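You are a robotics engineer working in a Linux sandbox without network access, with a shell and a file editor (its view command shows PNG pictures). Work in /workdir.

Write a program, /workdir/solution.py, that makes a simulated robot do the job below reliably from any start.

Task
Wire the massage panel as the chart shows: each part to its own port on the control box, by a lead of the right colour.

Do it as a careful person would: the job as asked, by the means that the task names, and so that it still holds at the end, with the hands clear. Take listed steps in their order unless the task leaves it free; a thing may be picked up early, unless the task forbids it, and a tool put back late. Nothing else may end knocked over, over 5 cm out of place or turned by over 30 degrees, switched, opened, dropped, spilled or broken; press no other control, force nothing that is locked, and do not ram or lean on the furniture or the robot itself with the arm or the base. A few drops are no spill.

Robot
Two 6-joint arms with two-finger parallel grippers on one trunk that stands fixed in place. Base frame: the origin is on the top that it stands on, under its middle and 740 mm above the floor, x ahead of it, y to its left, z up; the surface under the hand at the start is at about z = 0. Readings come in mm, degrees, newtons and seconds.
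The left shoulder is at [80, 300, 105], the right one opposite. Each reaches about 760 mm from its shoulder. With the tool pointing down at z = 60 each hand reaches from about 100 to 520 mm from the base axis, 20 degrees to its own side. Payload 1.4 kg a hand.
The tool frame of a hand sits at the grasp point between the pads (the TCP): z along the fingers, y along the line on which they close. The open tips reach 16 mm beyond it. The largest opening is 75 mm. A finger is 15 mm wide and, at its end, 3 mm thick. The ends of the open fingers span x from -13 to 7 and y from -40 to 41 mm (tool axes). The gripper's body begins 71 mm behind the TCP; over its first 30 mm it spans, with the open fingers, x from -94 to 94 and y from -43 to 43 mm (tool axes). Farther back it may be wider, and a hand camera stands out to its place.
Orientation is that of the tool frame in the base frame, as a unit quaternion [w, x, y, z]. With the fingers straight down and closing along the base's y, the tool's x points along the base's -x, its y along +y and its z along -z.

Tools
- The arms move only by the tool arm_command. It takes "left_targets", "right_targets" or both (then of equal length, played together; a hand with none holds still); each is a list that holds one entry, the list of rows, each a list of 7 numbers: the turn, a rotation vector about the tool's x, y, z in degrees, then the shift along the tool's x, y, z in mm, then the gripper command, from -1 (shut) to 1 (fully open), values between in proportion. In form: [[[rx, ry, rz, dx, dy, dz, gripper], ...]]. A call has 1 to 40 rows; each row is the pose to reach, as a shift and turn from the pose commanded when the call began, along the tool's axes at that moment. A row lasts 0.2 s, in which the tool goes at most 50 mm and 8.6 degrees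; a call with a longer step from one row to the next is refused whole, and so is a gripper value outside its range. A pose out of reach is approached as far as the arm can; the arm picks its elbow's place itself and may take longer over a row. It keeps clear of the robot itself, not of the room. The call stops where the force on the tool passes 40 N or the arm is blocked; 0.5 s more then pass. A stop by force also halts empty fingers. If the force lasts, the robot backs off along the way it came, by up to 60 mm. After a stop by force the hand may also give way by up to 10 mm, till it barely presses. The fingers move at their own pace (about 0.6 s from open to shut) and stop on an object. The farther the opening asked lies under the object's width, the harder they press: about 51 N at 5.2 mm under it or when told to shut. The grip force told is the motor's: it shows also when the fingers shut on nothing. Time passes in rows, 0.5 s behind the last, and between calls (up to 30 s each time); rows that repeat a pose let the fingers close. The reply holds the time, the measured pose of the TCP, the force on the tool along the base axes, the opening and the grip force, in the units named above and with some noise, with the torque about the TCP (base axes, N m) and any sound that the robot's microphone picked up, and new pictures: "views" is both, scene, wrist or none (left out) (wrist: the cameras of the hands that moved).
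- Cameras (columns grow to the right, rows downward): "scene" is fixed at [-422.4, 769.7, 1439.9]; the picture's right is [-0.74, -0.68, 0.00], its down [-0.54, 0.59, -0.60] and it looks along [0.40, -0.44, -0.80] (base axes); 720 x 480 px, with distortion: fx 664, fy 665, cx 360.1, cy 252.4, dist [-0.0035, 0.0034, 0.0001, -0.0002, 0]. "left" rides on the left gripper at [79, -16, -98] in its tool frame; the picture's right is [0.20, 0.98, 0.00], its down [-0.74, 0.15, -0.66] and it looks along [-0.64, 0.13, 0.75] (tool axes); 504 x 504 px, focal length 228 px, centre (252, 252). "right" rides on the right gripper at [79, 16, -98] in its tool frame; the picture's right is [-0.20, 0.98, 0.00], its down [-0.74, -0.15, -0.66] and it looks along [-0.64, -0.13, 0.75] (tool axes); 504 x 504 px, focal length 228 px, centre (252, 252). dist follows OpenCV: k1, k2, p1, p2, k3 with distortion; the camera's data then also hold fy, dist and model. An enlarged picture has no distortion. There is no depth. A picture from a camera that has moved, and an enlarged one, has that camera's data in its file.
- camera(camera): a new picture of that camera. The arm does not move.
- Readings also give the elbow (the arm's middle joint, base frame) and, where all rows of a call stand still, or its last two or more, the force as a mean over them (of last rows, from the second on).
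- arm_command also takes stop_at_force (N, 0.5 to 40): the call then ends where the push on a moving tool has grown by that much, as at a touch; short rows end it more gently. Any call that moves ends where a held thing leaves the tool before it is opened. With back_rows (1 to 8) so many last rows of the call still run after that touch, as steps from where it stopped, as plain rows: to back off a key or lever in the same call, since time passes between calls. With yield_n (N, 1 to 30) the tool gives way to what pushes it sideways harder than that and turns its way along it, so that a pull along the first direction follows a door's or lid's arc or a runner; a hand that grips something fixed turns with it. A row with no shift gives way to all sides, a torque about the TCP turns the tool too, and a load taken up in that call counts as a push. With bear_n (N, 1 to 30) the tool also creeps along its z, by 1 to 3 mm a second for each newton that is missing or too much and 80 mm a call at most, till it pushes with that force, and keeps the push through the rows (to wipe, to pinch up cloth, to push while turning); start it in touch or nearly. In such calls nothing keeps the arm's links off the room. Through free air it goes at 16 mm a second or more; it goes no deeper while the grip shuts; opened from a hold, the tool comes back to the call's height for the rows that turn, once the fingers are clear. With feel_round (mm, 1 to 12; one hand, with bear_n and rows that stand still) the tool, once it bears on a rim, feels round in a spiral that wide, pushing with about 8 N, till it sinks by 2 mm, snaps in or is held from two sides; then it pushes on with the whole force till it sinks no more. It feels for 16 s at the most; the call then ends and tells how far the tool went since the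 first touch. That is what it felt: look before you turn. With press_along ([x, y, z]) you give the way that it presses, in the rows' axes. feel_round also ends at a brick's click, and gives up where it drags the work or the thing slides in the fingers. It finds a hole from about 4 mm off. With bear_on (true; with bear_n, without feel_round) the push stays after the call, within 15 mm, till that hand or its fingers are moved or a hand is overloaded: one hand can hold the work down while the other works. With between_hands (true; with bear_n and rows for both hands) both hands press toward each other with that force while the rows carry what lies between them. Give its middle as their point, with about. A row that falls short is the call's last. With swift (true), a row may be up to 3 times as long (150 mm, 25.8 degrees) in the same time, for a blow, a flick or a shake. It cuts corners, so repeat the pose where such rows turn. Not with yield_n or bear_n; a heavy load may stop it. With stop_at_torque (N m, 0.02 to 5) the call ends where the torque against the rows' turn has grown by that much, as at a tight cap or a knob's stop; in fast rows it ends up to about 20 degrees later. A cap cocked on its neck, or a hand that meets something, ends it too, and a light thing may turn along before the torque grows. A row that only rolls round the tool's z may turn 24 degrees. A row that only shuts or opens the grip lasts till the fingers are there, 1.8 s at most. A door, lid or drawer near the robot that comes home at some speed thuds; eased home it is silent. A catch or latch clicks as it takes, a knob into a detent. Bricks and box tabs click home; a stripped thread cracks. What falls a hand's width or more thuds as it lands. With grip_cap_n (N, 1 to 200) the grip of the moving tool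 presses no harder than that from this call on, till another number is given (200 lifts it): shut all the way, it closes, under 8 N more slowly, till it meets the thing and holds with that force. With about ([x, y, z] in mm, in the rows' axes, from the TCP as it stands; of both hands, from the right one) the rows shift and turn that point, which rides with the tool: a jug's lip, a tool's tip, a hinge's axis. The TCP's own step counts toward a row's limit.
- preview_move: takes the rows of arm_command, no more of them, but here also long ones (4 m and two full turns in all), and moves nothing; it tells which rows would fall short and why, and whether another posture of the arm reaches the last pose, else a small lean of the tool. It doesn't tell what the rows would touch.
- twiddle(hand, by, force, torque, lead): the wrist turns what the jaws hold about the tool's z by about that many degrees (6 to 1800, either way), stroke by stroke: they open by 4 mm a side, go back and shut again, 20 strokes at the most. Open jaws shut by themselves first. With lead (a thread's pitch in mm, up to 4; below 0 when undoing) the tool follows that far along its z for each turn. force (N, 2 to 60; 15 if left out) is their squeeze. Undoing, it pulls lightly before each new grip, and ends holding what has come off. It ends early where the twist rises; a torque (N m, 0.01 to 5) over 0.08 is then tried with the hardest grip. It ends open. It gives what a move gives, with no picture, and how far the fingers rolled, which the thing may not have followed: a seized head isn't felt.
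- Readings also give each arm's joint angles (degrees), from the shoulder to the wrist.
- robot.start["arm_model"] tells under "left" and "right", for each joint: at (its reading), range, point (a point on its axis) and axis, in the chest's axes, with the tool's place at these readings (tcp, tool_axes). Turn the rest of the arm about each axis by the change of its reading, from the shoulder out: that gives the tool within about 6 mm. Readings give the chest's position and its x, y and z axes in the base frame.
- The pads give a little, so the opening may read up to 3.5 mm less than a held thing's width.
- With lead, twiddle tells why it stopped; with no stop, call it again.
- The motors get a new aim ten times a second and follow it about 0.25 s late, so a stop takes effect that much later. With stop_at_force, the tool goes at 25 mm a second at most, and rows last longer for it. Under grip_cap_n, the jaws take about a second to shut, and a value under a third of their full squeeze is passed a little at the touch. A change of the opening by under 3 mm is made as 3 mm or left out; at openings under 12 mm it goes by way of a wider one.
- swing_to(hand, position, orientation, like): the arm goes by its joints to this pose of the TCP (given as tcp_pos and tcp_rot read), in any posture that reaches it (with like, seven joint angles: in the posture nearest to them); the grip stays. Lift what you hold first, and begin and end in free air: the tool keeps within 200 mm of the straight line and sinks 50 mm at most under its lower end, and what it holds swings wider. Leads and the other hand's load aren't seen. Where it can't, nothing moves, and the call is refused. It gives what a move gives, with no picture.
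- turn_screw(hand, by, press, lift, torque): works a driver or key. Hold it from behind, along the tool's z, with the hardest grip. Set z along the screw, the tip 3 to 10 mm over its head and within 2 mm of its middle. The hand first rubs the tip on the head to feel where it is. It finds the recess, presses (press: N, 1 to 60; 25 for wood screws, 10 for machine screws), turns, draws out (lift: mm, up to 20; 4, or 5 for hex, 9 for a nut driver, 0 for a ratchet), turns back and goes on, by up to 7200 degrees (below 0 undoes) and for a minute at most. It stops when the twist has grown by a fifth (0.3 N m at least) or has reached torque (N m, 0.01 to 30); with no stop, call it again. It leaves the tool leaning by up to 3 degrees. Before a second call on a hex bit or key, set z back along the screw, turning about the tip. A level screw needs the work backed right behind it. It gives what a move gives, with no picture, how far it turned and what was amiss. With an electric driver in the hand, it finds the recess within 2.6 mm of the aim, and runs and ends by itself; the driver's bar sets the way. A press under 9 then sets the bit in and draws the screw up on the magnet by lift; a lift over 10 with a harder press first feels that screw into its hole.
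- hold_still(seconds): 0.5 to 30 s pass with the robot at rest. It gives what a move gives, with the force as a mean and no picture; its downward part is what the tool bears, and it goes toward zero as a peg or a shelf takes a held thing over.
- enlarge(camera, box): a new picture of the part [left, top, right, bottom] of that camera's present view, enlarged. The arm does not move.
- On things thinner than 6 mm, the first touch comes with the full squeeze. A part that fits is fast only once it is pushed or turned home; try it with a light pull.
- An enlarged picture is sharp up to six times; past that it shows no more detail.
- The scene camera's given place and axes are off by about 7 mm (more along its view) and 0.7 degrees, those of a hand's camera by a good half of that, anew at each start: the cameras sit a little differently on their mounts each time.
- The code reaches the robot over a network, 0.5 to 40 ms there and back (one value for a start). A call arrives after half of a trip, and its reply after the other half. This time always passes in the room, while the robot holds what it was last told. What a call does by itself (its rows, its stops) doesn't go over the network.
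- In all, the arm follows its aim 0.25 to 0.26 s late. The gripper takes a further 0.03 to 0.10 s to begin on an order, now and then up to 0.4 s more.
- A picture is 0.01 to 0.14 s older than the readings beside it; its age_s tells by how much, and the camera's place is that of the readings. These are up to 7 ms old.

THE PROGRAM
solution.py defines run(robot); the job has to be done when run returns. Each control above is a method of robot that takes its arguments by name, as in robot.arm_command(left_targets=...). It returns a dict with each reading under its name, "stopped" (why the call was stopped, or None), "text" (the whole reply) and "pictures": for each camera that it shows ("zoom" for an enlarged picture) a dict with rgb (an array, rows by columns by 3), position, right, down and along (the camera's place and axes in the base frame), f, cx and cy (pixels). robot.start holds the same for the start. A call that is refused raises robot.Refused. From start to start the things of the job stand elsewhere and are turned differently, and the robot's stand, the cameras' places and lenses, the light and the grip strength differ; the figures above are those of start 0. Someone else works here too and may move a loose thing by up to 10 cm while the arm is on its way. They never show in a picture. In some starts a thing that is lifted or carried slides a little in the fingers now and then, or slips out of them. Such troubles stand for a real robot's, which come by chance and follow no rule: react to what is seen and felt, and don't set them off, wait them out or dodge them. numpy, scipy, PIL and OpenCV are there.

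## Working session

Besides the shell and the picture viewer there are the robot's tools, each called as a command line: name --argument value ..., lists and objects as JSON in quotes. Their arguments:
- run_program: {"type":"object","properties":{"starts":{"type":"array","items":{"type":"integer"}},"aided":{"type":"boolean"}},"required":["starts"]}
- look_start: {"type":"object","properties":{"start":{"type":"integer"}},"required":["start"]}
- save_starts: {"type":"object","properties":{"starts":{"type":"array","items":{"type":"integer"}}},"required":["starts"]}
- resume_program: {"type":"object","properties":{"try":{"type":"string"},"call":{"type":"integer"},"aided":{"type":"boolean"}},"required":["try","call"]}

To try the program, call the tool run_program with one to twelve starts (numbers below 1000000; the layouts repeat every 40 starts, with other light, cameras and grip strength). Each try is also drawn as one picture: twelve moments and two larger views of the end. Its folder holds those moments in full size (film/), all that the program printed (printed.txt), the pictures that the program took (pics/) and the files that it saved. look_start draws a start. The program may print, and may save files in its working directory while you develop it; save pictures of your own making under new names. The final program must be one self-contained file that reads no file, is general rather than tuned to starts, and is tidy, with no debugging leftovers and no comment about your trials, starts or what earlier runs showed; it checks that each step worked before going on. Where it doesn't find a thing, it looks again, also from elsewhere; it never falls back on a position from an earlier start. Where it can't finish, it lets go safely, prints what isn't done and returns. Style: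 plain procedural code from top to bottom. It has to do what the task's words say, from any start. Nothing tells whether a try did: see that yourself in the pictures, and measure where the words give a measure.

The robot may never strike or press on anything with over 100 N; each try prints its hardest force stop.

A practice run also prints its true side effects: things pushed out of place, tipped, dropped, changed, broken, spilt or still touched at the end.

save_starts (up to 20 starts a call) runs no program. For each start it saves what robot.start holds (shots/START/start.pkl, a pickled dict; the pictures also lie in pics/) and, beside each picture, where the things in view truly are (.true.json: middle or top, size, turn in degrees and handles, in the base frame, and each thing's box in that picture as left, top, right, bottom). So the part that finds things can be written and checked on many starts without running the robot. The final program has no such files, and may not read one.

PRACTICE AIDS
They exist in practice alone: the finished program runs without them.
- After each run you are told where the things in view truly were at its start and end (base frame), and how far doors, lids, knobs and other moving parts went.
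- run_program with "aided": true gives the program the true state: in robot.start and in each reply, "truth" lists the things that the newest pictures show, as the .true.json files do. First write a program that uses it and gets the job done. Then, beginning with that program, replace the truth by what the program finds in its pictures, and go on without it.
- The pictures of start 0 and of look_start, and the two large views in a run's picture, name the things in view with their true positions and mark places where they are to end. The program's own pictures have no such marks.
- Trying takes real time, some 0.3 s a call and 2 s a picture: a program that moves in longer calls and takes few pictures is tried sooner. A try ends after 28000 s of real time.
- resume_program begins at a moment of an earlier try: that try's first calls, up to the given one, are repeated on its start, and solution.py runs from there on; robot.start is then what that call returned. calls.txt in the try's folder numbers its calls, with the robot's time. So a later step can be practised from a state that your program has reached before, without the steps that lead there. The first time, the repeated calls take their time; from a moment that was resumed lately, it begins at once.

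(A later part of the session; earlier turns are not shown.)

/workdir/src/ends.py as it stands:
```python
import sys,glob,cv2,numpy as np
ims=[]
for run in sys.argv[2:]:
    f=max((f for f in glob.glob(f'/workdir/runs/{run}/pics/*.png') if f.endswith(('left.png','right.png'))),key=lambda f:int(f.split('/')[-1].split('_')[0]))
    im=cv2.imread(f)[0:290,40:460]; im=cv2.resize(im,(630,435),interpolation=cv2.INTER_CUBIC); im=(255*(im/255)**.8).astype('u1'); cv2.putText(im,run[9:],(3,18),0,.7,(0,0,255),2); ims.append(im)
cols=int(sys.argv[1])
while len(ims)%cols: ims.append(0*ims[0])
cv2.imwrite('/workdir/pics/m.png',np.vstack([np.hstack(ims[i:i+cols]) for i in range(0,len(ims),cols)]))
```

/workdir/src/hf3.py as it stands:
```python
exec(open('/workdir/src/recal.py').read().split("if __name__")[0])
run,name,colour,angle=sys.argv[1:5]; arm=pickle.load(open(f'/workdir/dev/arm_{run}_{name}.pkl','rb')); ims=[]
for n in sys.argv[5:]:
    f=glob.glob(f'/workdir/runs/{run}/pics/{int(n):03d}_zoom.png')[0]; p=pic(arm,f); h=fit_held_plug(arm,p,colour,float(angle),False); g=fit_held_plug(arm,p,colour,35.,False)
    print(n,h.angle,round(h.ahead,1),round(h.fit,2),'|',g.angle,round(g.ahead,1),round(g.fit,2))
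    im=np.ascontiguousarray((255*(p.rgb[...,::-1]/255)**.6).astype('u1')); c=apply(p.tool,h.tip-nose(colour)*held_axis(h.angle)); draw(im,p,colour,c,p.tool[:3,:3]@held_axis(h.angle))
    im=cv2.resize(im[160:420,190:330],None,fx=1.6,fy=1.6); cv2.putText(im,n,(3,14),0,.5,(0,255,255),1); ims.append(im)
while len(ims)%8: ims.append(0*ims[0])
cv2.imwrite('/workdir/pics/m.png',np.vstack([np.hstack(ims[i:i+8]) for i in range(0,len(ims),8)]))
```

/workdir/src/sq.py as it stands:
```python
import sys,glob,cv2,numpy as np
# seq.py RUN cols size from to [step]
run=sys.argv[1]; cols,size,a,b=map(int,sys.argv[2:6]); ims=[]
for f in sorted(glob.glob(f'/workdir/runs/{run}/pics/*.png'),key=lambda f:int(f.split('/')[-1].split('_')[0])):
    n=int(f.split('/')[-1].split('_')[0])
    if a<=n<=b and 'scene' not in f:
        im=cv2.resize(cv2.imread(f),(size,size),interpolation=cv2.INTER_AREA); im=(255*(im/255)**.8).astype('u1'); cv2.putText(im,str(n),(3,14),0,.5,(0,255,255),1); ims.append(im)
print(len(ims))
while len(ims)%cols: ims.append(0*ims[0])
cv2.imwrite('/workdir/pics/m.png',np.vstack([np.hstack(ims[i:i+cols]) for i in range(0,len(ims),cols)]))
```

run_program --starts '[303,244,245,246,247,248,249,250,251,252,253,256]'

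```text
start 303: the program ran to its end; ended at 1506 s after 1133 calls; force stops 0; side effects: none; picture: runs/063_start303/film.png
truly, at the start (base frame, mm): grey lead middle [356.0, 606.0, 3.0]; grey plug middle [212.0, 606.0, 6.0], turned -90.0 degrees; grey plug middle [500.0, 606.0, 6.0], turned -90.0 degrees; grey lead middle [356.0, 166.0, 3.0]; grey plug middle [212.0, 166.0, 6.0], turned -90.0 degrees; grey plug middle [500.0, 166.0, 6.0], turned -90.0 degrees; grey lead middle [297.0, 705.0, 3.0]; grey plug middle [154.0, 722.0, 6.0], turned -97.0 degrees; grey plug middle [439.0, 688.0, 6.0], turned -97.0 degrees; grey lead middle [266.0, 58.0, 3.0]; grey plug middle [123.0, 62.0, 6.0], turned -92.0 degrees; grey plug middle [410.0, 54.0, 6.0], turned -92.0 degrees; red lead middle [344.0, 652.0, 3.0]; red plug middle [200.0, 650.0, 6.0], turned -89.0 degrees; red plug middle [488.0, 653.0, 6.0], turned -89.0 degrees; blue lead middle [347.0, 111.0, 3.0]
truly, at the end (base frame, mm): grey lead middle [332.0, 436.0, 64.0]; grey plug middle [391.0, 371.0, 47.0], turned -162.0 degrees; grey plug middle [301.0, 531.0, 47.0], turned 29.0 degrees; grey lead middle [446.0, 487.0, 60.0]; grey plug middle [392.0, 434.0, 47.0], turned -176.0 degrees; grey plug middle [461.0, 531.0, 47.0], turned 47.0 degrees; grey lead middle [373.0, 277.0, 65.0]; grey plug middle [392.0, 338.0, 48.0], turned -159.0 degrees; grey plug middle [301.0, 241.0, 47.0], turned 136.0 degrees; grey lead middle [432.0, 325.0, 66.0]; grey plug middle [392.0, 402.0, 48.0], turned -159.0 degrees; grey plug middle [461.0, 242.0, 47.0], turned -170.0 degrees; red lead middle [436.0, 377.0, 70.0]; red plug middle [475.0, 385.0, 49.0], turned -81.0 degrees; red plug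 middle [356.0, 350.0, 48.0], turned -80.0 degrees; blue lead middle [309.0, 422.0, 66.0]
HEAT: the plug sits badly in the fingers.
HEAT: the plug did not go in.
All seven parts are wired.

start 244: the program ran to its end; ended at 1083 s after 790 calls; force stops 0; side effects: none; picture: runs/063_start244/film.png
truly, at the start (base frame, mm): grey lead middle [356.0, 253.0, 3.0]; grey plug middle [212.0, 253.0, 6.0], turned -90.0 degrees; grey plug middle [500.0, 253.0, 6.0], turned -90.0 degrees; grey lead middle [356.0, -187.0, 3.0]; grey plug middle [212.0, -187.0, 6.0], turned -90.0 degrees; grey plug middle [500.0, -187.0, 6.0], turned -90.0 degrees; grey lead middle [436.0, 352.0, 3.0]; grey plug middle [292.0, 356.0, 6.0], turned -89.0 degrees; grey plug middle [579.0, 352.0, 6.0], turned -85.0 degrees; grey lead middle [337.0, -269.0, 3.0]; grey plug middle [193.0, -271.0, 6.0], turned -89.0 degrees; grey plug middle [481.0, -267.0, 6.0], turned -89.0 degrees; red lead middle [323.0, 325.0, 3.0]; red plug middle [183.0, 292.0, 6.0], turned -76.0 degrees; red plug middle [462.0, 361.0, 6.0], turned -73.0 degrees; blue lead middle [367.0, -228.0, 3.0]
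truly, at the end (base frame, mm): grey lead middle [411.0, 134.0, 60.0]; grey plug middle [392.0, 81.0, 47.0], turned -19.0 degrees; grey plug middle [461.0, 178.0, 47.0], turned -15.0 degrees; grey lead middle [368.0, 104.0, 75.0]; grey plug middle [392.0, 17.0, 47.0], turned -2.0 degrees; grey plug middle [301.0, 178.0, 47.0], turned 29.0 degrees; grey lead middle [414.0, -36.0, 62.0]; grey plug middle [392.0, 49.0, 47.0], turned -160.0 degrees; grey plug middle [461.0, -112.0, 47.0], turned -69.0 degrees; grey lead middle [370.0, -83.0, 71.0]; grey plug middle [392.0, -15.0, 47.0], turned -150.0 degrees; grey plug middle [301.0, -112.0, 47.0], turned 136.0 degrees; red lead middle [429.0, 22.0, 55.0]; red plug middle [355.0, -3.0, 48.0], turned -79.0 degrees; red plug middle [476.0, 33.0, 48.0], turned 77.0 degrees; blue lead middle [339.0, 81.0, 65.0]
All seven parts are wired.

start 245: the program ran to its end; ended at 1245 s after 871 calls; force stops 0; side effects: none; picture: runs/063_start245/film.png
truly, at the start (base frame, mm): grey lead middle [356.0, 253.0, 3.0]; grey plug middle [212.0, 253.0, 6.0], turned -90.0 degrees; grey plug middle [500.0, 253.0, 6.0], turned -90.0 degrees; grey lead middle [356.0, -187.0, 3.0]; grey plug middle [500.0, -187.0, 6.0], turned -90.0 degrees; grey lead middle [356.0, 336.0, 4.0]; grey plug middle [214.0, 352.0, 6.0], turned -98.0 degrees; grey plug middle [500.0, 329.0, 6.0], turned -88.0 degrees; grey lead middle [310.0, -285.0, 3.0]; grey plug middle [166.0, -294.0, 6.0], turned -86.0 degrees; grey plug middle [453.0, -276.0, 6.0], turned -85.0 degrees; red lead middle [323.0, 323.0, 3.0]; red plug middle [189.0, 271.0, 6.0], turned -73.0 degrees; red plug middle [457.0, 370.0, 6.0], turned -79.0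 degrees; blue lead middle [406.0, -254.0, 3.0]; blue plug middle [263.0, -227.0, 6.0], turned -102.0 degrees
truly, at the end (base frame, mm): grey lead middle [412.0, 140.0, 62.0]; grey plug middle [392.0, 81.0, 47.0], turned -21.0 degrees; grey plug middle [461.0, 178.0, 47.0], turned -16.0 degrees; grey lead middle [360.0, 106.0, 71.0]; grey plug middle [392.0, 17.0, 48.0], turned 1.0 degrees; grey plug middle [301.0, 177.0, 48.0], turned 29.0 degrees; grey lead middle [436.0, -25.0, 61.0]; grey plug middle [392.0, 49.0, 47.0], turned -160.0 degrees; grey plug middle [461.0, -112.0, 47.0], turned -158.0 degrees; grey lead middle [379.0, -81.0, 83.0]; grey plug middle [392.0, -15.0, 47.0], turned -139.0 degrees; grey plug middle [301.0, -112.0, 48.0], turned 137.0 degrees; red lead middle [426.0, 17.0, 56.0]; red plug middle [355.0, -3.0, 48.0], turned -169.0 degrees; red plug middle [476.0, 33.0, 47.0], turned 167.0 degrees; blue lead middle [341.0, 80.0, 65.0]
All seven parts are wired.

start 246: the program ran to its end; ended at 1103 s after 785 calls; force stops 0; side effects: none; picture: runs/063_start246/film.png
truly, at the start (base frame, mm): grey lead middle [391.0, 288.0, 3.0]; grey plug middle [248.0, 288.0, 6.0], turned -90.0 degrees; grey plug middle [535.0, 288.0, 6.0], turned -90.0 degrees; grey lead middle [391.0, -152.0, 3.0]; grey plug middle [248.0, -152.0, 6.0], turned -90.0 degrees; grey plug middle [535.0, -152.0, 6.0], turned -90.0 degrees; grey lead middle [341.0, 365.0, 3.0]; grey plug middle [197.0, 363.0, 6.0], turned -89.0 degrees; grey plug middle [485.0, 367.0, 6.0], turned -89.0 degrees; grey lead middle [382.0, -259.0, 3.0]; grey plug middle [238.0, -250.0, 6.0], turned -94.0 degrees; grey plug middle [525.0, -269.0,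 6.0], turned -94.0 degrees; red lead middle [391.0, 326.0, 3.0]; red plug middle [248.0, 326.0, 6.0], turned -90.0 degrees; red plug middle [535.0, 326.0, 6.0], turned -90.0 degrees; blue lead middle [391.0, -190.0, 3.0]
truly, at the end (base frame, mm): grey lead middle [443.0, 173.0, 69.0]; grey plug middle [427.0, 116.0, 47.0], turned -9.0 degrees; grey plug middle [496.0, 213.0, 47.0], turned -6.0 degrees; grey lead middle [391.0, 140.0, 66.0]; grey plug middle [427.0, 52.0, 47.0], turned 1.0 degrees; grey plug middle [336.0, 213.0, 47.0], turned 30.0 degrees; grey lead middle [465.0, 6.0, 64.0]; grey plug middle [427.0, 84.0, 47.0], turned -160.0 degrees; grey plug middle [496.0, -77.0, 47.0], turned -97.0 degrees; grey lead middle [419.0, -36.0, 80.0]; grey plug middle [428.0, 20.0, 48.0], turned -80.0 degrees; grey plug middle [337.0, -76.0, 48.0], turned 136.0 degrees; red lead middle [470.0, 44.0, 56.0]; red plug middle [391.0, 32.0, 48.0], turned -168.0 degrees; red plug middle [511.0, 68.0, 48.0], turned 147.0 degrees; blue lead middle [376.0, 115.0, 65.0]
All seven parts are wired.

start 247: the program ran to its end; ended at 1210 s after 876 calls; force stops 0; side effects: none; picture: runs/063_start247/film.png
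truly, at the start (base frame, mm): grey lead middle [391.0, 288.0, 3.0]; grey plug middle [248.0, 288.0, 6.0], turned -90.0 degrees; grey plug middle [535.0, 288.0, 6.0], turned -90.0 degrees; grey lead middle [391.0, -152.0, 3.0]; grey plug middle [248.0, -152.0, 6.0], turned -90.0 degrees; grey plug middle [535.0, -152.0, 6.0], turned -90.0 degrees; grey lead middle [321.0, 401.0, 3.0]; grey plug middle [177.0, 396.0, 6.0], turned -88.0 degrees; grey plug middle [465.0, 406.0, 6.0], turned -88.0 degrees; grey lead middle [417.0, -242.0, 3.0]; grey plug middle [276.0, -272.0, 6.0], turned -78.0 degrees; red lead middle [391.0, 326.0, 3.0]; red plug middle [248.0, 326.0, 6.0], turned -90.0 degrees; red plug middle [535.0, 326.0, 6.0], turned -90.0 degrees; blue lead middle [391.0, -190.0, 3.0]; blue plug middle [245.0, -190.0, 6.0], turned -90.0 degrees
truly, at the end (base frame, mm): grey lead middle [441.0, 176.0, 62.0]; grey plug middle [427.0, 116.0, 47.0], turned -9.0 degrees; grey plug middle [496.0, 213.0, 47.0], turned -16.0 degrees; grey lead middle [403.0, 141.0, 79.0]; grey plug middle [427.0, 52.0, 47.0], turned -20.0 degrees; grey plug middle [336.0, 213.0, 47.0], turned 30.0 degrees; grey lead middle [462.0, 4.0, 65.0]; grey plug middle [427.0, 84.0, 47.0], turned -160.0 degrees; grey plug middle [496.0, -77.0, 48.0], turned -106.0 degrees; grey lead middle [419.0, -39.0, 84.0]; grey plug middle [428.0, 19.0, 48.0], turned -80.0 degrees; grey plug middle [337.0, -76.0, 47.0], turned 136.0 degrees; red lead middle [467.0, 43.0, 54.0]; red plug middle [391.0, 32.0, 48.0], turned -169.0 degrees; red plug middle [511.0, 68.0, 47.0], turned 147.0 degrees; blue lead middle [376.0, 116.0, 66.0]
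M1: the fingers missed the plug.
All seven parts are wired.

start 248: the program ran to its end; ended at 1211 s after 844 calls; force stops 0; side effects: none; picture: runs/063_start248/film.png
truly, at the start (base frame, mm): grey lead middle [356.0, 253.0, 3.0]; grey plug middle [212.0, 253.0, 6.0], turned -90.0 degrees; grey plug middle [500.0, 253.0, 6.0], turned -90.0 degrees; grey lead middle [356.0, -187.0, 3.0]; grey plug middle [500.0, -187.0, 6.0], turned -90.0 degrees; grey lead middle [449.0, 364.0, 3.0]; grey plug middle [305.0, 358.0, 6.0], turned -88.0 degrees; grey plug middle [592.0, 370.0, 6.0], turned -87.0 degrees; grey lead middle [316.0, -296.0, 3.0]; grey plug middle [174.0, -314.0, 6.0], turned -83.0 degrees; grey plug middle [459.0, -278.0, 6.0], turned -83.0 degrees; red lead middle [333.0, 329.0, 3.0]; red plug middle [194.0, 295.0, 6.0], turned -76.0 degrees; red plug middle [468.0, 377.0, 6.0], turned -66.0 degrees; blue lead middle [356.0, -225.0, 3.0]; blue plug middle [502.0, -225.0, 6.0], turned -90.0 degrees
truly, at the end (base frame, mm): grey lead middle [415.0, 131.0, 59.0]; grey plug middle [392.0, 81.0, 47.0], turned -20.0 degrees; grey plug middle [461.0, 178.0, 47.0], turned -15.0 degrees; grey lead middle [366.0, 105.0, 61.0]; grey plug middle [392.0, 17.0, 47.0], turned -2.0 degrees; grey plug middle [301.0, 178.0, 48.0], turned 30.0 degrees; grey lead middle [413.0, -38.0, 62.0]; grey plug middle [391.0, 49.0, 47.0], turned -161.0 degrees; grey plug middle [461.0, -112.0, 48.0], turned -69.0 degrees; grey lead middle [378.0, -82.0, 80.0]; grey plug middle [392.0, -15.0, 47.0], turned -140.0 degrees; grey plug middle [301.0, -112.0, 47.0], turned 136.0 degrees; red lead middle [433.0, 25.0, 63.0]; red plug middle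 [356.0, -3.0, 48.0], turned -79.0 degrees; red plug middle [476.0, 33.0, 48.0], turned 157.0 degrees; blue lead middle [340.0, 81.0, 63.0]
All seven parts are wired.

start 249: the program ran to its end; ended at 1209 s after 869 calls; force stops 0; side effects: none; picture: runs/063_start249/film.png
truly, at the start (base frame, mm): grey lead middle [391.0, 288.0, 3.0]; grey plug middle [248.0, 288.0, 6.0], turned -90.0 degrees; grey plug middle [535.0, 288.0, 6.0], turned -90.0 degrees; grey lead middle [391.0, -152.0, 3.0]; grey plug middle [248.0, -152.0, 6.0], turned -90.0 degrees; grey plug middle [535.0, -152.0, 6.0], turned -90.0 degrees; grey lead middle [388.0, 384.0, 3.0]; grey plug middle [244.0, 389.0, 6.0], turned -92.0 degrees; grey plug middle [531.0, 379.0, 6.0], turned -92.0 degrees; grey lead middle [341.0, -247.0, 3.0]; grey plug middle [202.0, -212.0, 6.0], turned -104.0 degrees; grey plug middle [481.0, -282.0, 6.0], turned -104.0 degrees; red lead middle [391.0, 326.0, 3.0]; red plug middle [248.0, 326.0, 6.0], turned -90.0 degrees; red plug middle [535.0, 326.0, 6.0], turned -90.0 degrees; blue lead middle [406.0, -205.0, 3.0]
truly, at the end (base frame, mm): grey lead middle [438.0, 177.0, 63.0]; grey plug middle [427.0, 116.0, 48.0], turned -8.0 degrees; grey plug middle [496.0, 213.0, 47.0], turned -16.0 degrees; grey lead middle [403.0, 139.0, 79.0]; grey plug middle [428.0, 52.0, 47.0], turned -11.0 degrees; grey plug middle [336.0, 213.0, 47.0], turned 30.0 degrees; grey lead middle [465.0, 7.0, 64.0]; grey plug middle [427.0, 84.0, 47.0], turned -160.0 degrees; grey plug middle [496.0, -77.0, 48.0], turned -106.0 degrees; grey lead middle [419.0, -37.0, 81.0]; grey plug middle [427.0, 20.0, 47.0], turned -80.0 degrees; grey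 plug middle [337.0, -76.0, 48.0], turned 136.0 degrees; red lead middle [471.0, 45.0, 54.0]; red plug middle [391.0, 32.0, 48.0], turned -169.0 degrees; red plug middle [511.0, 68.0, 48.0], turned 147.0 degrees; blue lead middle [377.0, 115.0, 66.0]
M1: the plug is not to be seen in the fingers.
M4: the plug can't be taken where it was seen.
All seven parts are wired.

start 250: the program ran to its end; ended at 1253 s after 855 calls; force stops 0; side effects: none; picture: runs/063_start250/film.png
truly, at the start (base frame, mm): grey lead middle [356.0, 253.0, 3.0]; grey plug middle [500.0, 253.0, 6.0], turned -90.0 degrees; grey lead middle [356.0, -187.0, 3.0]; grey plug middle [212.0, -187.0, 6.0], turned -90.0 degrees; grey plug middle [500.0, -187.0, 6.0], turned -90.0 degrees; grey lead middle [313.0, 372.0, 3.0]; grey plug middle [170.0, 366.0, 6.0], turned -88.0 degrees; grey plug middle [457.0, 377.0, 6.0], turned -88.0 degrees; grey lead middle [299.0, -296.0, 3.0]; grey plug middle [158.0, -267.0, 6.0], turned -102.0 degrees; grey plug middle [440.0, -326.0, 6.0], turned -102.0 degrees; red lead middle [345.0, 290.0, 3.0]; red plug middle [202.0, 282.0, 6.0], turned -87.0 degrees; red plug middle [489.0, 297.0, 6.0], turned -87.0 degrees; blue lead middle [343.0, -224.0, 3.0]; blue plug middle [197.0, -220.0, 6.0], turned -92.0 degrees
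truly, at the end (base frame, mm): grey lead middle [413.0, 140.0, 63.0]; grey plug middle [392.0, 81.0, 47.0], turned -21.0 degrees; grey plug middle [461.0, 178.0, 47.0], turned -16.0 degrees; grey lead middle [357.0, 105.0, 68.0]; grey plug middle [392.0, 17.0, 47.0], turned 1.0 degrees; grey plug middle [301.0, 178.0, 47.0], turned 29.0 degrees; grey lead middle [436.0, -25.0, 60.0]; grey plug middle [392.0, 49.0, 47.0], turned -160.0 degrees; grey plug middle [461.0, -112.0, 48.0], turned -158.0 degrees; grey lead middle [380.0, -80.0, 82.0]; grey plug middle [392.0, -15.0, 47.0], turned -140.0 degrees; grey plug middle [301.0, -112.0, 48.0], turned 137.0 degrees; red lead middle [426.0, 19.0, 58.0]; red plug middle [355.0, -3.0, 48.0], turned -169.0 degrees; red plug middle [476.0, 33.0, 48.0], turned 167.0 degrees; blue lead middle [339.0, 81.0, 64.0]
All seven parts are wired.

start 251: the program ran to its end; ended at 1401 s after 1024 calls; force stops 0; side effects: none; picture: runs/063_start251/film.png
truly, at the start (base frame, mm): grey lead middle [356.0, 253.0, 3.0]; grey plug middle [212.0, 253.0, 6.0], turned -90.0 degrees; grey plug middle [500.0, 253.0, 6.0], turned -90.0 degrees; grey lead middle [356.0, -187.0, 3.0]; grey plug middle [212.0, -187.0, 6.0], turned -90.0 degrees; grey plug middle [500.0, -187.0, 6.0], turned -90.0 degrees; grey lead middle [386.0, 364.0, 3.0]; grey plug middle [244.0, 341.0, 6.0], turned -81.0 degrees; grey plug middle [528.0, 386.0, 6.0], turned -81.0 degrees; grey lead middle [341.0, -308.0, 3.0]; grey plug middle [205.0, -260.0, 6.0], turned -110.0 degrees; grey plug middle [476.0, -357.0, 6.0], turned -110.0 degrees; red lead middle [356.0, 291.0, 3.0]; red plug middle [212.0, 291.0, 6.0], turned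 -90.0 degrees; red plug middle [500.0, 291.0, 6.0], turned -90.0 degrees; blue lead middle [342.0, -221.0, 3.0]
truly, at the end (base frame, mm): grey lead middle [413.0, 138.0, 60.0]; grey plug middle [392.0, 81.0, 47.0], turned -21.0 degrees; grey plug middle [461.0, 178.0, 47.0], turned -16.0 degrees; grey lead middle [368.0, 106.0, 79.0]; grey plug middle [392.0, 17.0, 47.0], turned -2.0 degrees; grey plug middle [301.0, 178.0, 47.0], turned 29.0 degrees; grey lead middle [414.0, -35.0, 65.0]; grey plug middle [392.0, 49.0, 47.0], turned -163.0 degrees; grey plug middle [461.0, -112.0, 47.0], turned -69.0 degrees; grey lead middle [357.0, -73.0, 63.0]; grey plug middle [392.0, -16.0, 48.0], turned -150.0 degrees; grey plug middle [301.0, -112.0, 47.0], turned 137.0 degrees; red lead middle [427.0, 20.0, 57.0]; red plug middle [356.0, -3.0, 48.0], turned -169.0 degrees; red plug middle [476.0, 33.0, 47.0], turned 168.0 degrees; blue lead middle [339.0, 80.0, 64.0]
M4: the plug did not go in.
All seven parts are wired.

start 252: the program ran to its end; ended at 1239 s after 859 calls; force stops 0; side effects: none; picture: runs/063_start252/film.png
truly, at the start (base frame, mm): grey lead middle [356.0, 253.0, 3.0]; grey plug middle [212.0, 253.0, 6.0], turned -90.0 degrees; grey plug middle [500.0, 253.0, 6.0], turned -90.0 degrees; grey lead middle [356.0, -187.0, 3.0]; grey plug middle [212.0, -187.0, 6.0], turned -90.0 degrees; grey plug middle [500.0, -187.0, 6.0], turned -90.0 degrees; grey lead middle [392.0, 362.0, 3.0]; grey plug middle [252.0, 394.0, 6.0], turned -102.0 degrees; grey plug middle [533.0, 333.0, 6.0], turned -101.0 degrees; grey lead middle [365.0, -285.0, 3.0]; grey plug middle [222.0, -304.0, 6.0], turned -82.0 degrees;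 grey plug middle [507.0, -266.0, 6.0], turned -82.0 degrees; red lead middle [287.0, 329.0, 3.0]; red plug middle [426.0, 369.0, 6.0], turned -75.0 degrees; blue lead middle [289.0, -249.0, 3.0]; blue plug middle [153.0, -197.0, 6.0], turned -111.0 degrees
truly, at the end (base frame, mm): grey lead middle [402.0, 142.0, 66.0]; grey plug middle [392.0, 81.0, 48.0], turned -9.0 degrees; grey plug middle [461.0, 178.0, 47.0], turned -17.0 degrees; grey lead middle [355.0, 104.0, 66.0]; grey plug middle [392.0, 17.0, 47.0], turned 1.0 degrees; grey plug middle [301.0, 178.0, 47.0], turned 29.0 degrees; grey lead middle [413.0, -36.0, 63.0]; grey plug middle [392.0, 49.0, 47.0], turned -161.0 degrees; grey plug middle [461.0, -112.0, 47.0], turned -69.0 degrees; grey lead middle [370.0, -84.0, 70.0]; grey plug middle [392.0, -15.0, 47.0], turned -150.0 degrees; grey plug middle [301.0, -112.0, 47.0], turned 136.0 degrees; red lead middle [430.0, 20.0, 59.0]; red plug middle [356.0, -3.0, 47.0], turned -169.0 degrees; red plug middle [476.0, 33.0, 48.0], turned 167.0 degrees; blue lead middle [339.0, 81.0, 64.0]
All seven parts are wired.

start 253: the program ran to its end; ended at 1145 s after 821 calls; force stops 0; side effects: none; picture: runs/063_start253/film.png
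truly, at the start (base frame, mm): grey lead middle [356.0, 253.0, 3.0]; grey plug middle [212.0, 253.0, 6.0], turned -90.0 degrees; grey plug middle [500.0, 253.0, 6.0], turned -90.0 degrees; grey lead middle [356.0, -187.0, 3.0]; grey plug middle [500.0, -187.0, 6.0], turned -90.0 degrees; grey lead middle [295.0, 361.0, 3.0]; grey plug middle [155.0, 395.0, 6.0], turned -104.0 degrees; grey plug middle [435.0, 327.0, 6.0], turned -104.0 degrees; grey lead middle [398.0, -249.0, 3.0]; grey plug middle [255.0, -269.0, 6.0], turned -83.0 degrees; red lead middle [356.0, 291.0, 3.0]; red plug middle [212.0, 291.0, 6.0], turned -90.0 degrees; red plug middle [500.0, 291.0, 6.0], turned -90.0 degrees; blue lead middle [319.0, -238.0, 4.0]; blue plug middle [458.0, -280.0, 6.0], turned -112.0 degrees; yellow lead middle [171.0, 29.0, 3.0]
truly, at the end (base frame, mm): grey lead middle [404.0, 142.0, 66.0]; grey plug middle [392.0, 81.0, 48.0], turned -10.0 degrees; grey plug middle [461.0, 178.0, 47.0], turned -17.0 degrees; grey lead middle [357.0, 105.0, 66.0]; grey plug middle [392.0, 17.0, 47.0], turned 1.0 degrees; grey plug middle [301.0, 178.0, 47.0], turned 30.0 degrees; grey lead middle [415.0, -35.0, 64.0]; grey plug middle [392.0, 49.0, 47.0], turned -161.0 degrees; grey plug middle [461.0, -112.0, 48.0], turned -69.0 degrees; grey lead middle [365.0, -79.0, 67.0]; grey plug middle [392.0, -15.0, 48.0], turned -150.0 degrees; grey plug middle [301.0, -112.0, 47.0], turned 136.0 degrees; red lead middle [431.0, 22.0, 59.0]; red plug middle [355.0, -3.0, 48.0], turned -170.0 degrees; red plug middle [476.0, 33.0, 48.0], turned 166.0 degrees; blue lead middle [341.0, 79.0, 65.0]
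M2: the plug can't be taken where it was seen.
M2: the plug can't be taken where it was seen.
All seven parts are wired.

start 256: the program ran to its end; ended at 1285 s after 880 calls; force stops 0; side effects: none; picture: runs/063_start256/film.png
truly, at the start (base frame, mm): grey lead middle [356.0, 253.0, 3.0]; grey plug middle [500.0, 253.0, 6.0], turned -90.0 degrees; grey lead middle [356.0, -187.0, 3.0]; grey plug middle [212.0, -187.0, 6.0], turned -90.0 degrees; grey plug middle [500.0, -187.0, 6.0], turned -90.0 degrees; grey lead middle [317.0, 336.0, 3.0]; grey plug middle [178.0, 299.0, 6.0], turned -75.0 degrees; grey plug middle [456.0, 373.0, 6.0], turned -75.0 degrees; grey lead middle [352.0, -297.0, 3.0]; grey plug middle [209.0, -310.0, 6.0], turned -85.0 degrees; grey plug middle [495.0, -284.0, 6.0], turned -85.0 degrees; red lead middle [356.0, 291.0, 3.0]; red plug middle [212.0, 291.0, 6.0], turned -90.0 degrees; red plug middle [500.0, 291.0, 6.0], turned -90.0 degrees; blue lead middle [322.0, -273.0, 4.0]; blue plug middle [185.0, -221.0, 6.0], turned -110.0 degrees
truly, at the end (base frame, mm): grey lead middle [412.0, 138.0, 65.0]; grey plug middle [392.0, 81.0, 47.0], turned -20.0 degrees; grey plug middle [461.0, 178.0, 47.0], turned -16.0 degrees; grey lead middle [431.0, -26.0, 65.0]; grey plug middle [392.0, 49.0, 48.0], turned -91.0 degrees; grey plug middle [461.0, -112.0, 47.0], turned -68.0 degrees; grey lead middle [368.0, -71.0, 64.0]; grey plug middle [392.0, -15.0, 47.0], turned -160.0 degrees; grey plug middle [301.0, -112.0, 47.0], turned -133.0 degrees; grey lead middle [365.0, 107.0, 89.0]; grey plug middle [392.0, 17.0, 47.0], turned 0.0 degrees; grey plug middle [301.0, 178.0, 48.0], turned 29.0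 degrees; red lead middle [429.0, 14.0, 58.0]; red plug middle [355.0, -3.0, 48.0], turned -169.0 degrees; red plug middle [476.0, 33.0, 47.0], turned 167.0 degrees; blue lead middle [342.0, 79.0, 66.0]
M2: the plug can't be taken where it was seen.
M2: the plug can't be taken where it was seen.
M2: the plug can't be taken where it was seen.
All seven parts are wired.
```

```bash
cd /workdir/src; python3 ends.py 4 063_start{303,244,245,246,247,248,249,250,251,252,253,256}; python3 -c "
import cv2;im=cv2.imread('/workdir/pics/m.png');cv2.imwrite('/workdir/pics/m1.png',cv2.resize(im,None,fx=.75,fy=.75,interpolation=cv2.INTER_AREA))"; ls ../runs/063_start303/pics | grep png | sort -n | tail -3; ls ../runs/063_start303/pics | grep "left.png" | sort -n | tail -8 | tr '\n' ' '
```

```text
1184_zoom.png
1187_zoom.png
1195_left.png
289_left.png 406_left.png 520_left.png 636_left.png 683_left.png 832_left.png 1081_left.png 1195_left.png 
```

View /workdir/pics/m1.png

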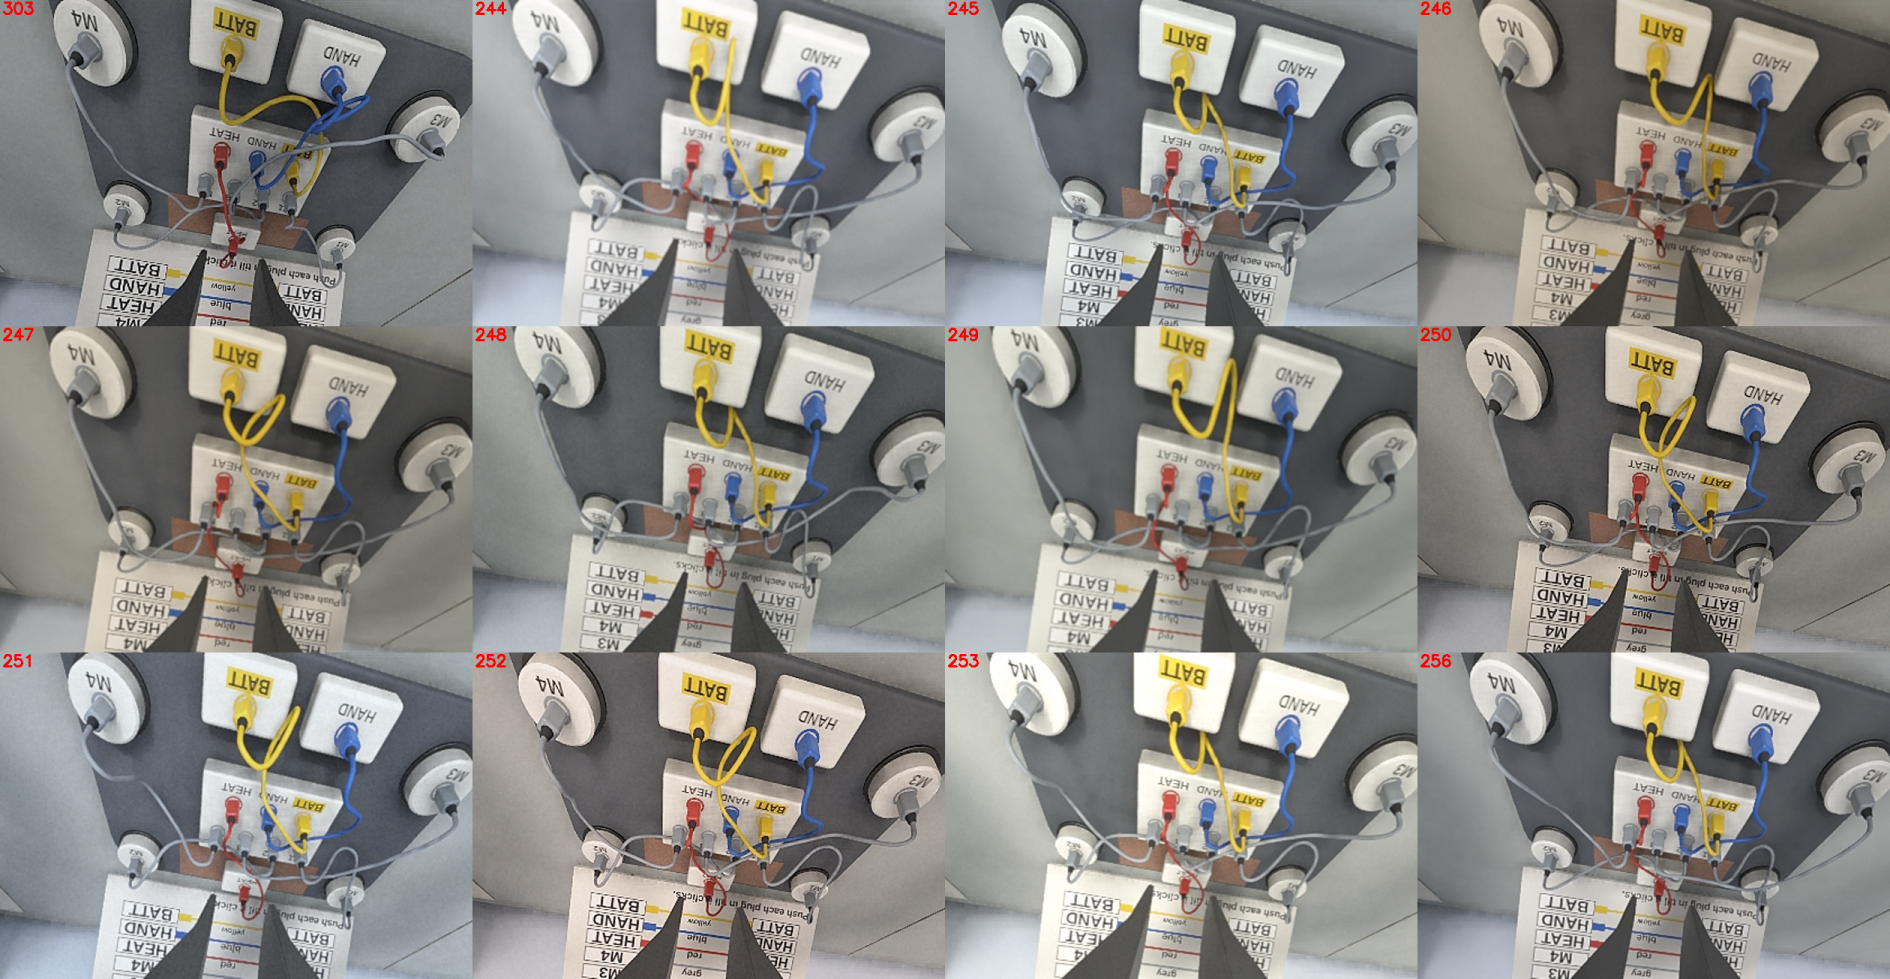

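```bash
cd /workdir/src; python3 sq.py 063_start303 9 205 637 832; cp ../pics/m.png ../pics/m1.png; for r in 253 256 249; do ls ../runs/063_start$r/pics | grep -E "(left|right).png" | sort -n | awk -F_ '$1>100' | tr '\n' ' '; echo; done
```

```text
55
182_left.png 184_left.png 292_left.png 401_left.png 420_left.png 422_left.png 442_left.png 553_left.png 663_left.png 772_left.png 879_left.png 
184_left.png 186_left.png 298_left.png 407_left.png 418_left.png 428_left.png 439_left.png 553_left.png 668_left.png 778_left.png 939_left.png 
177_left.png 179_left.png 296_left.png 298_left.png 382_left.png 443_left.png 558_left.png 674_left.png 786_left.png 803_left.png 926_left.png 928_left.png 
```

View /workdir/pics/m1.png

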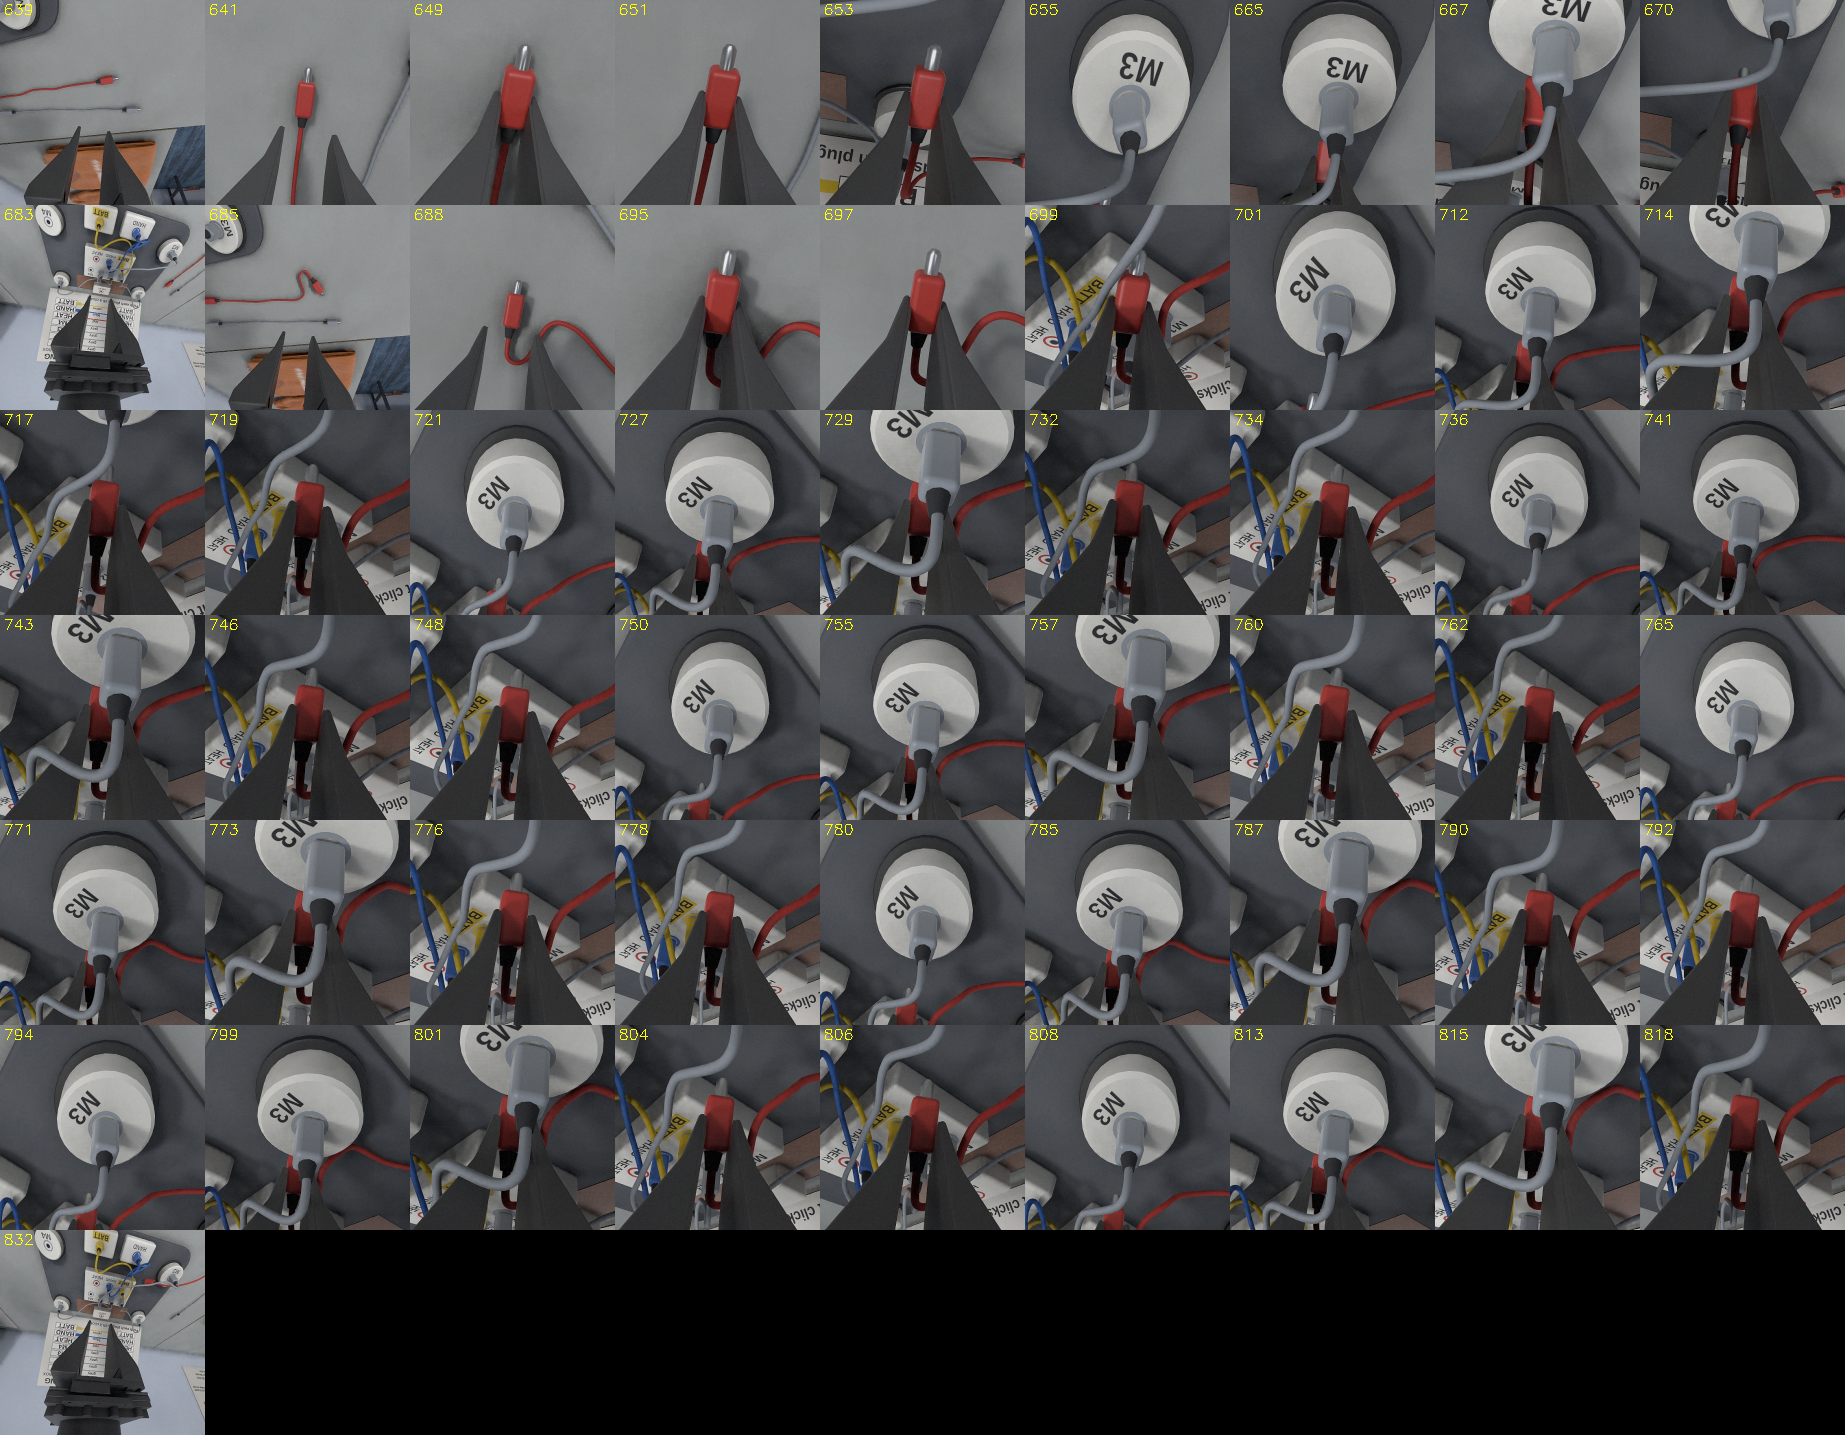

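```bash
cd /workdir/src; python3 recal.py 063_start303 left | tail -2 | cut -c1-250; python3 hf3.py 063_start303 left red 19 653 670 699 717 719 732 734 746; cp ../pics/m.png ../pics/m2.png;  python3 sq.py 063_start303 10 180 833 1085; cp ../pics/m.png ../pics/m1.png
```

```text
8 ['/workdir/runs/063_start303/pics/034_zoom.png', '/workdir/runs/063_start303/pics/036_zoom.png'] True [   0.    -0.3   -0.3    0.4    1.     2.5 -381.3 -389.8   -4.2   -0.3    0.3   -0.1    2.4    1.9   -0.3]
653 77.0 7.2 2.64 | 77.0 7.2 2.64
670 -4.0 -1.8 2.22 | -4.0 -1.8 2.22
699 78.0 7.2 2.57 | 78.0 7.2 2.57
717 29.0 5.2 2.38 | 30.0 5.2 2.38
719 35.0 5.2 2.64 | 35.0 5.2 2.64
732 33.0 5.4 2.53 | 33.0 5.4 2.53
734 34.0 5.4 2.6 | 34.0 5.4 2.6
746 33.0 5.4 2.59 | 33.0 5.4 2.59
74
```

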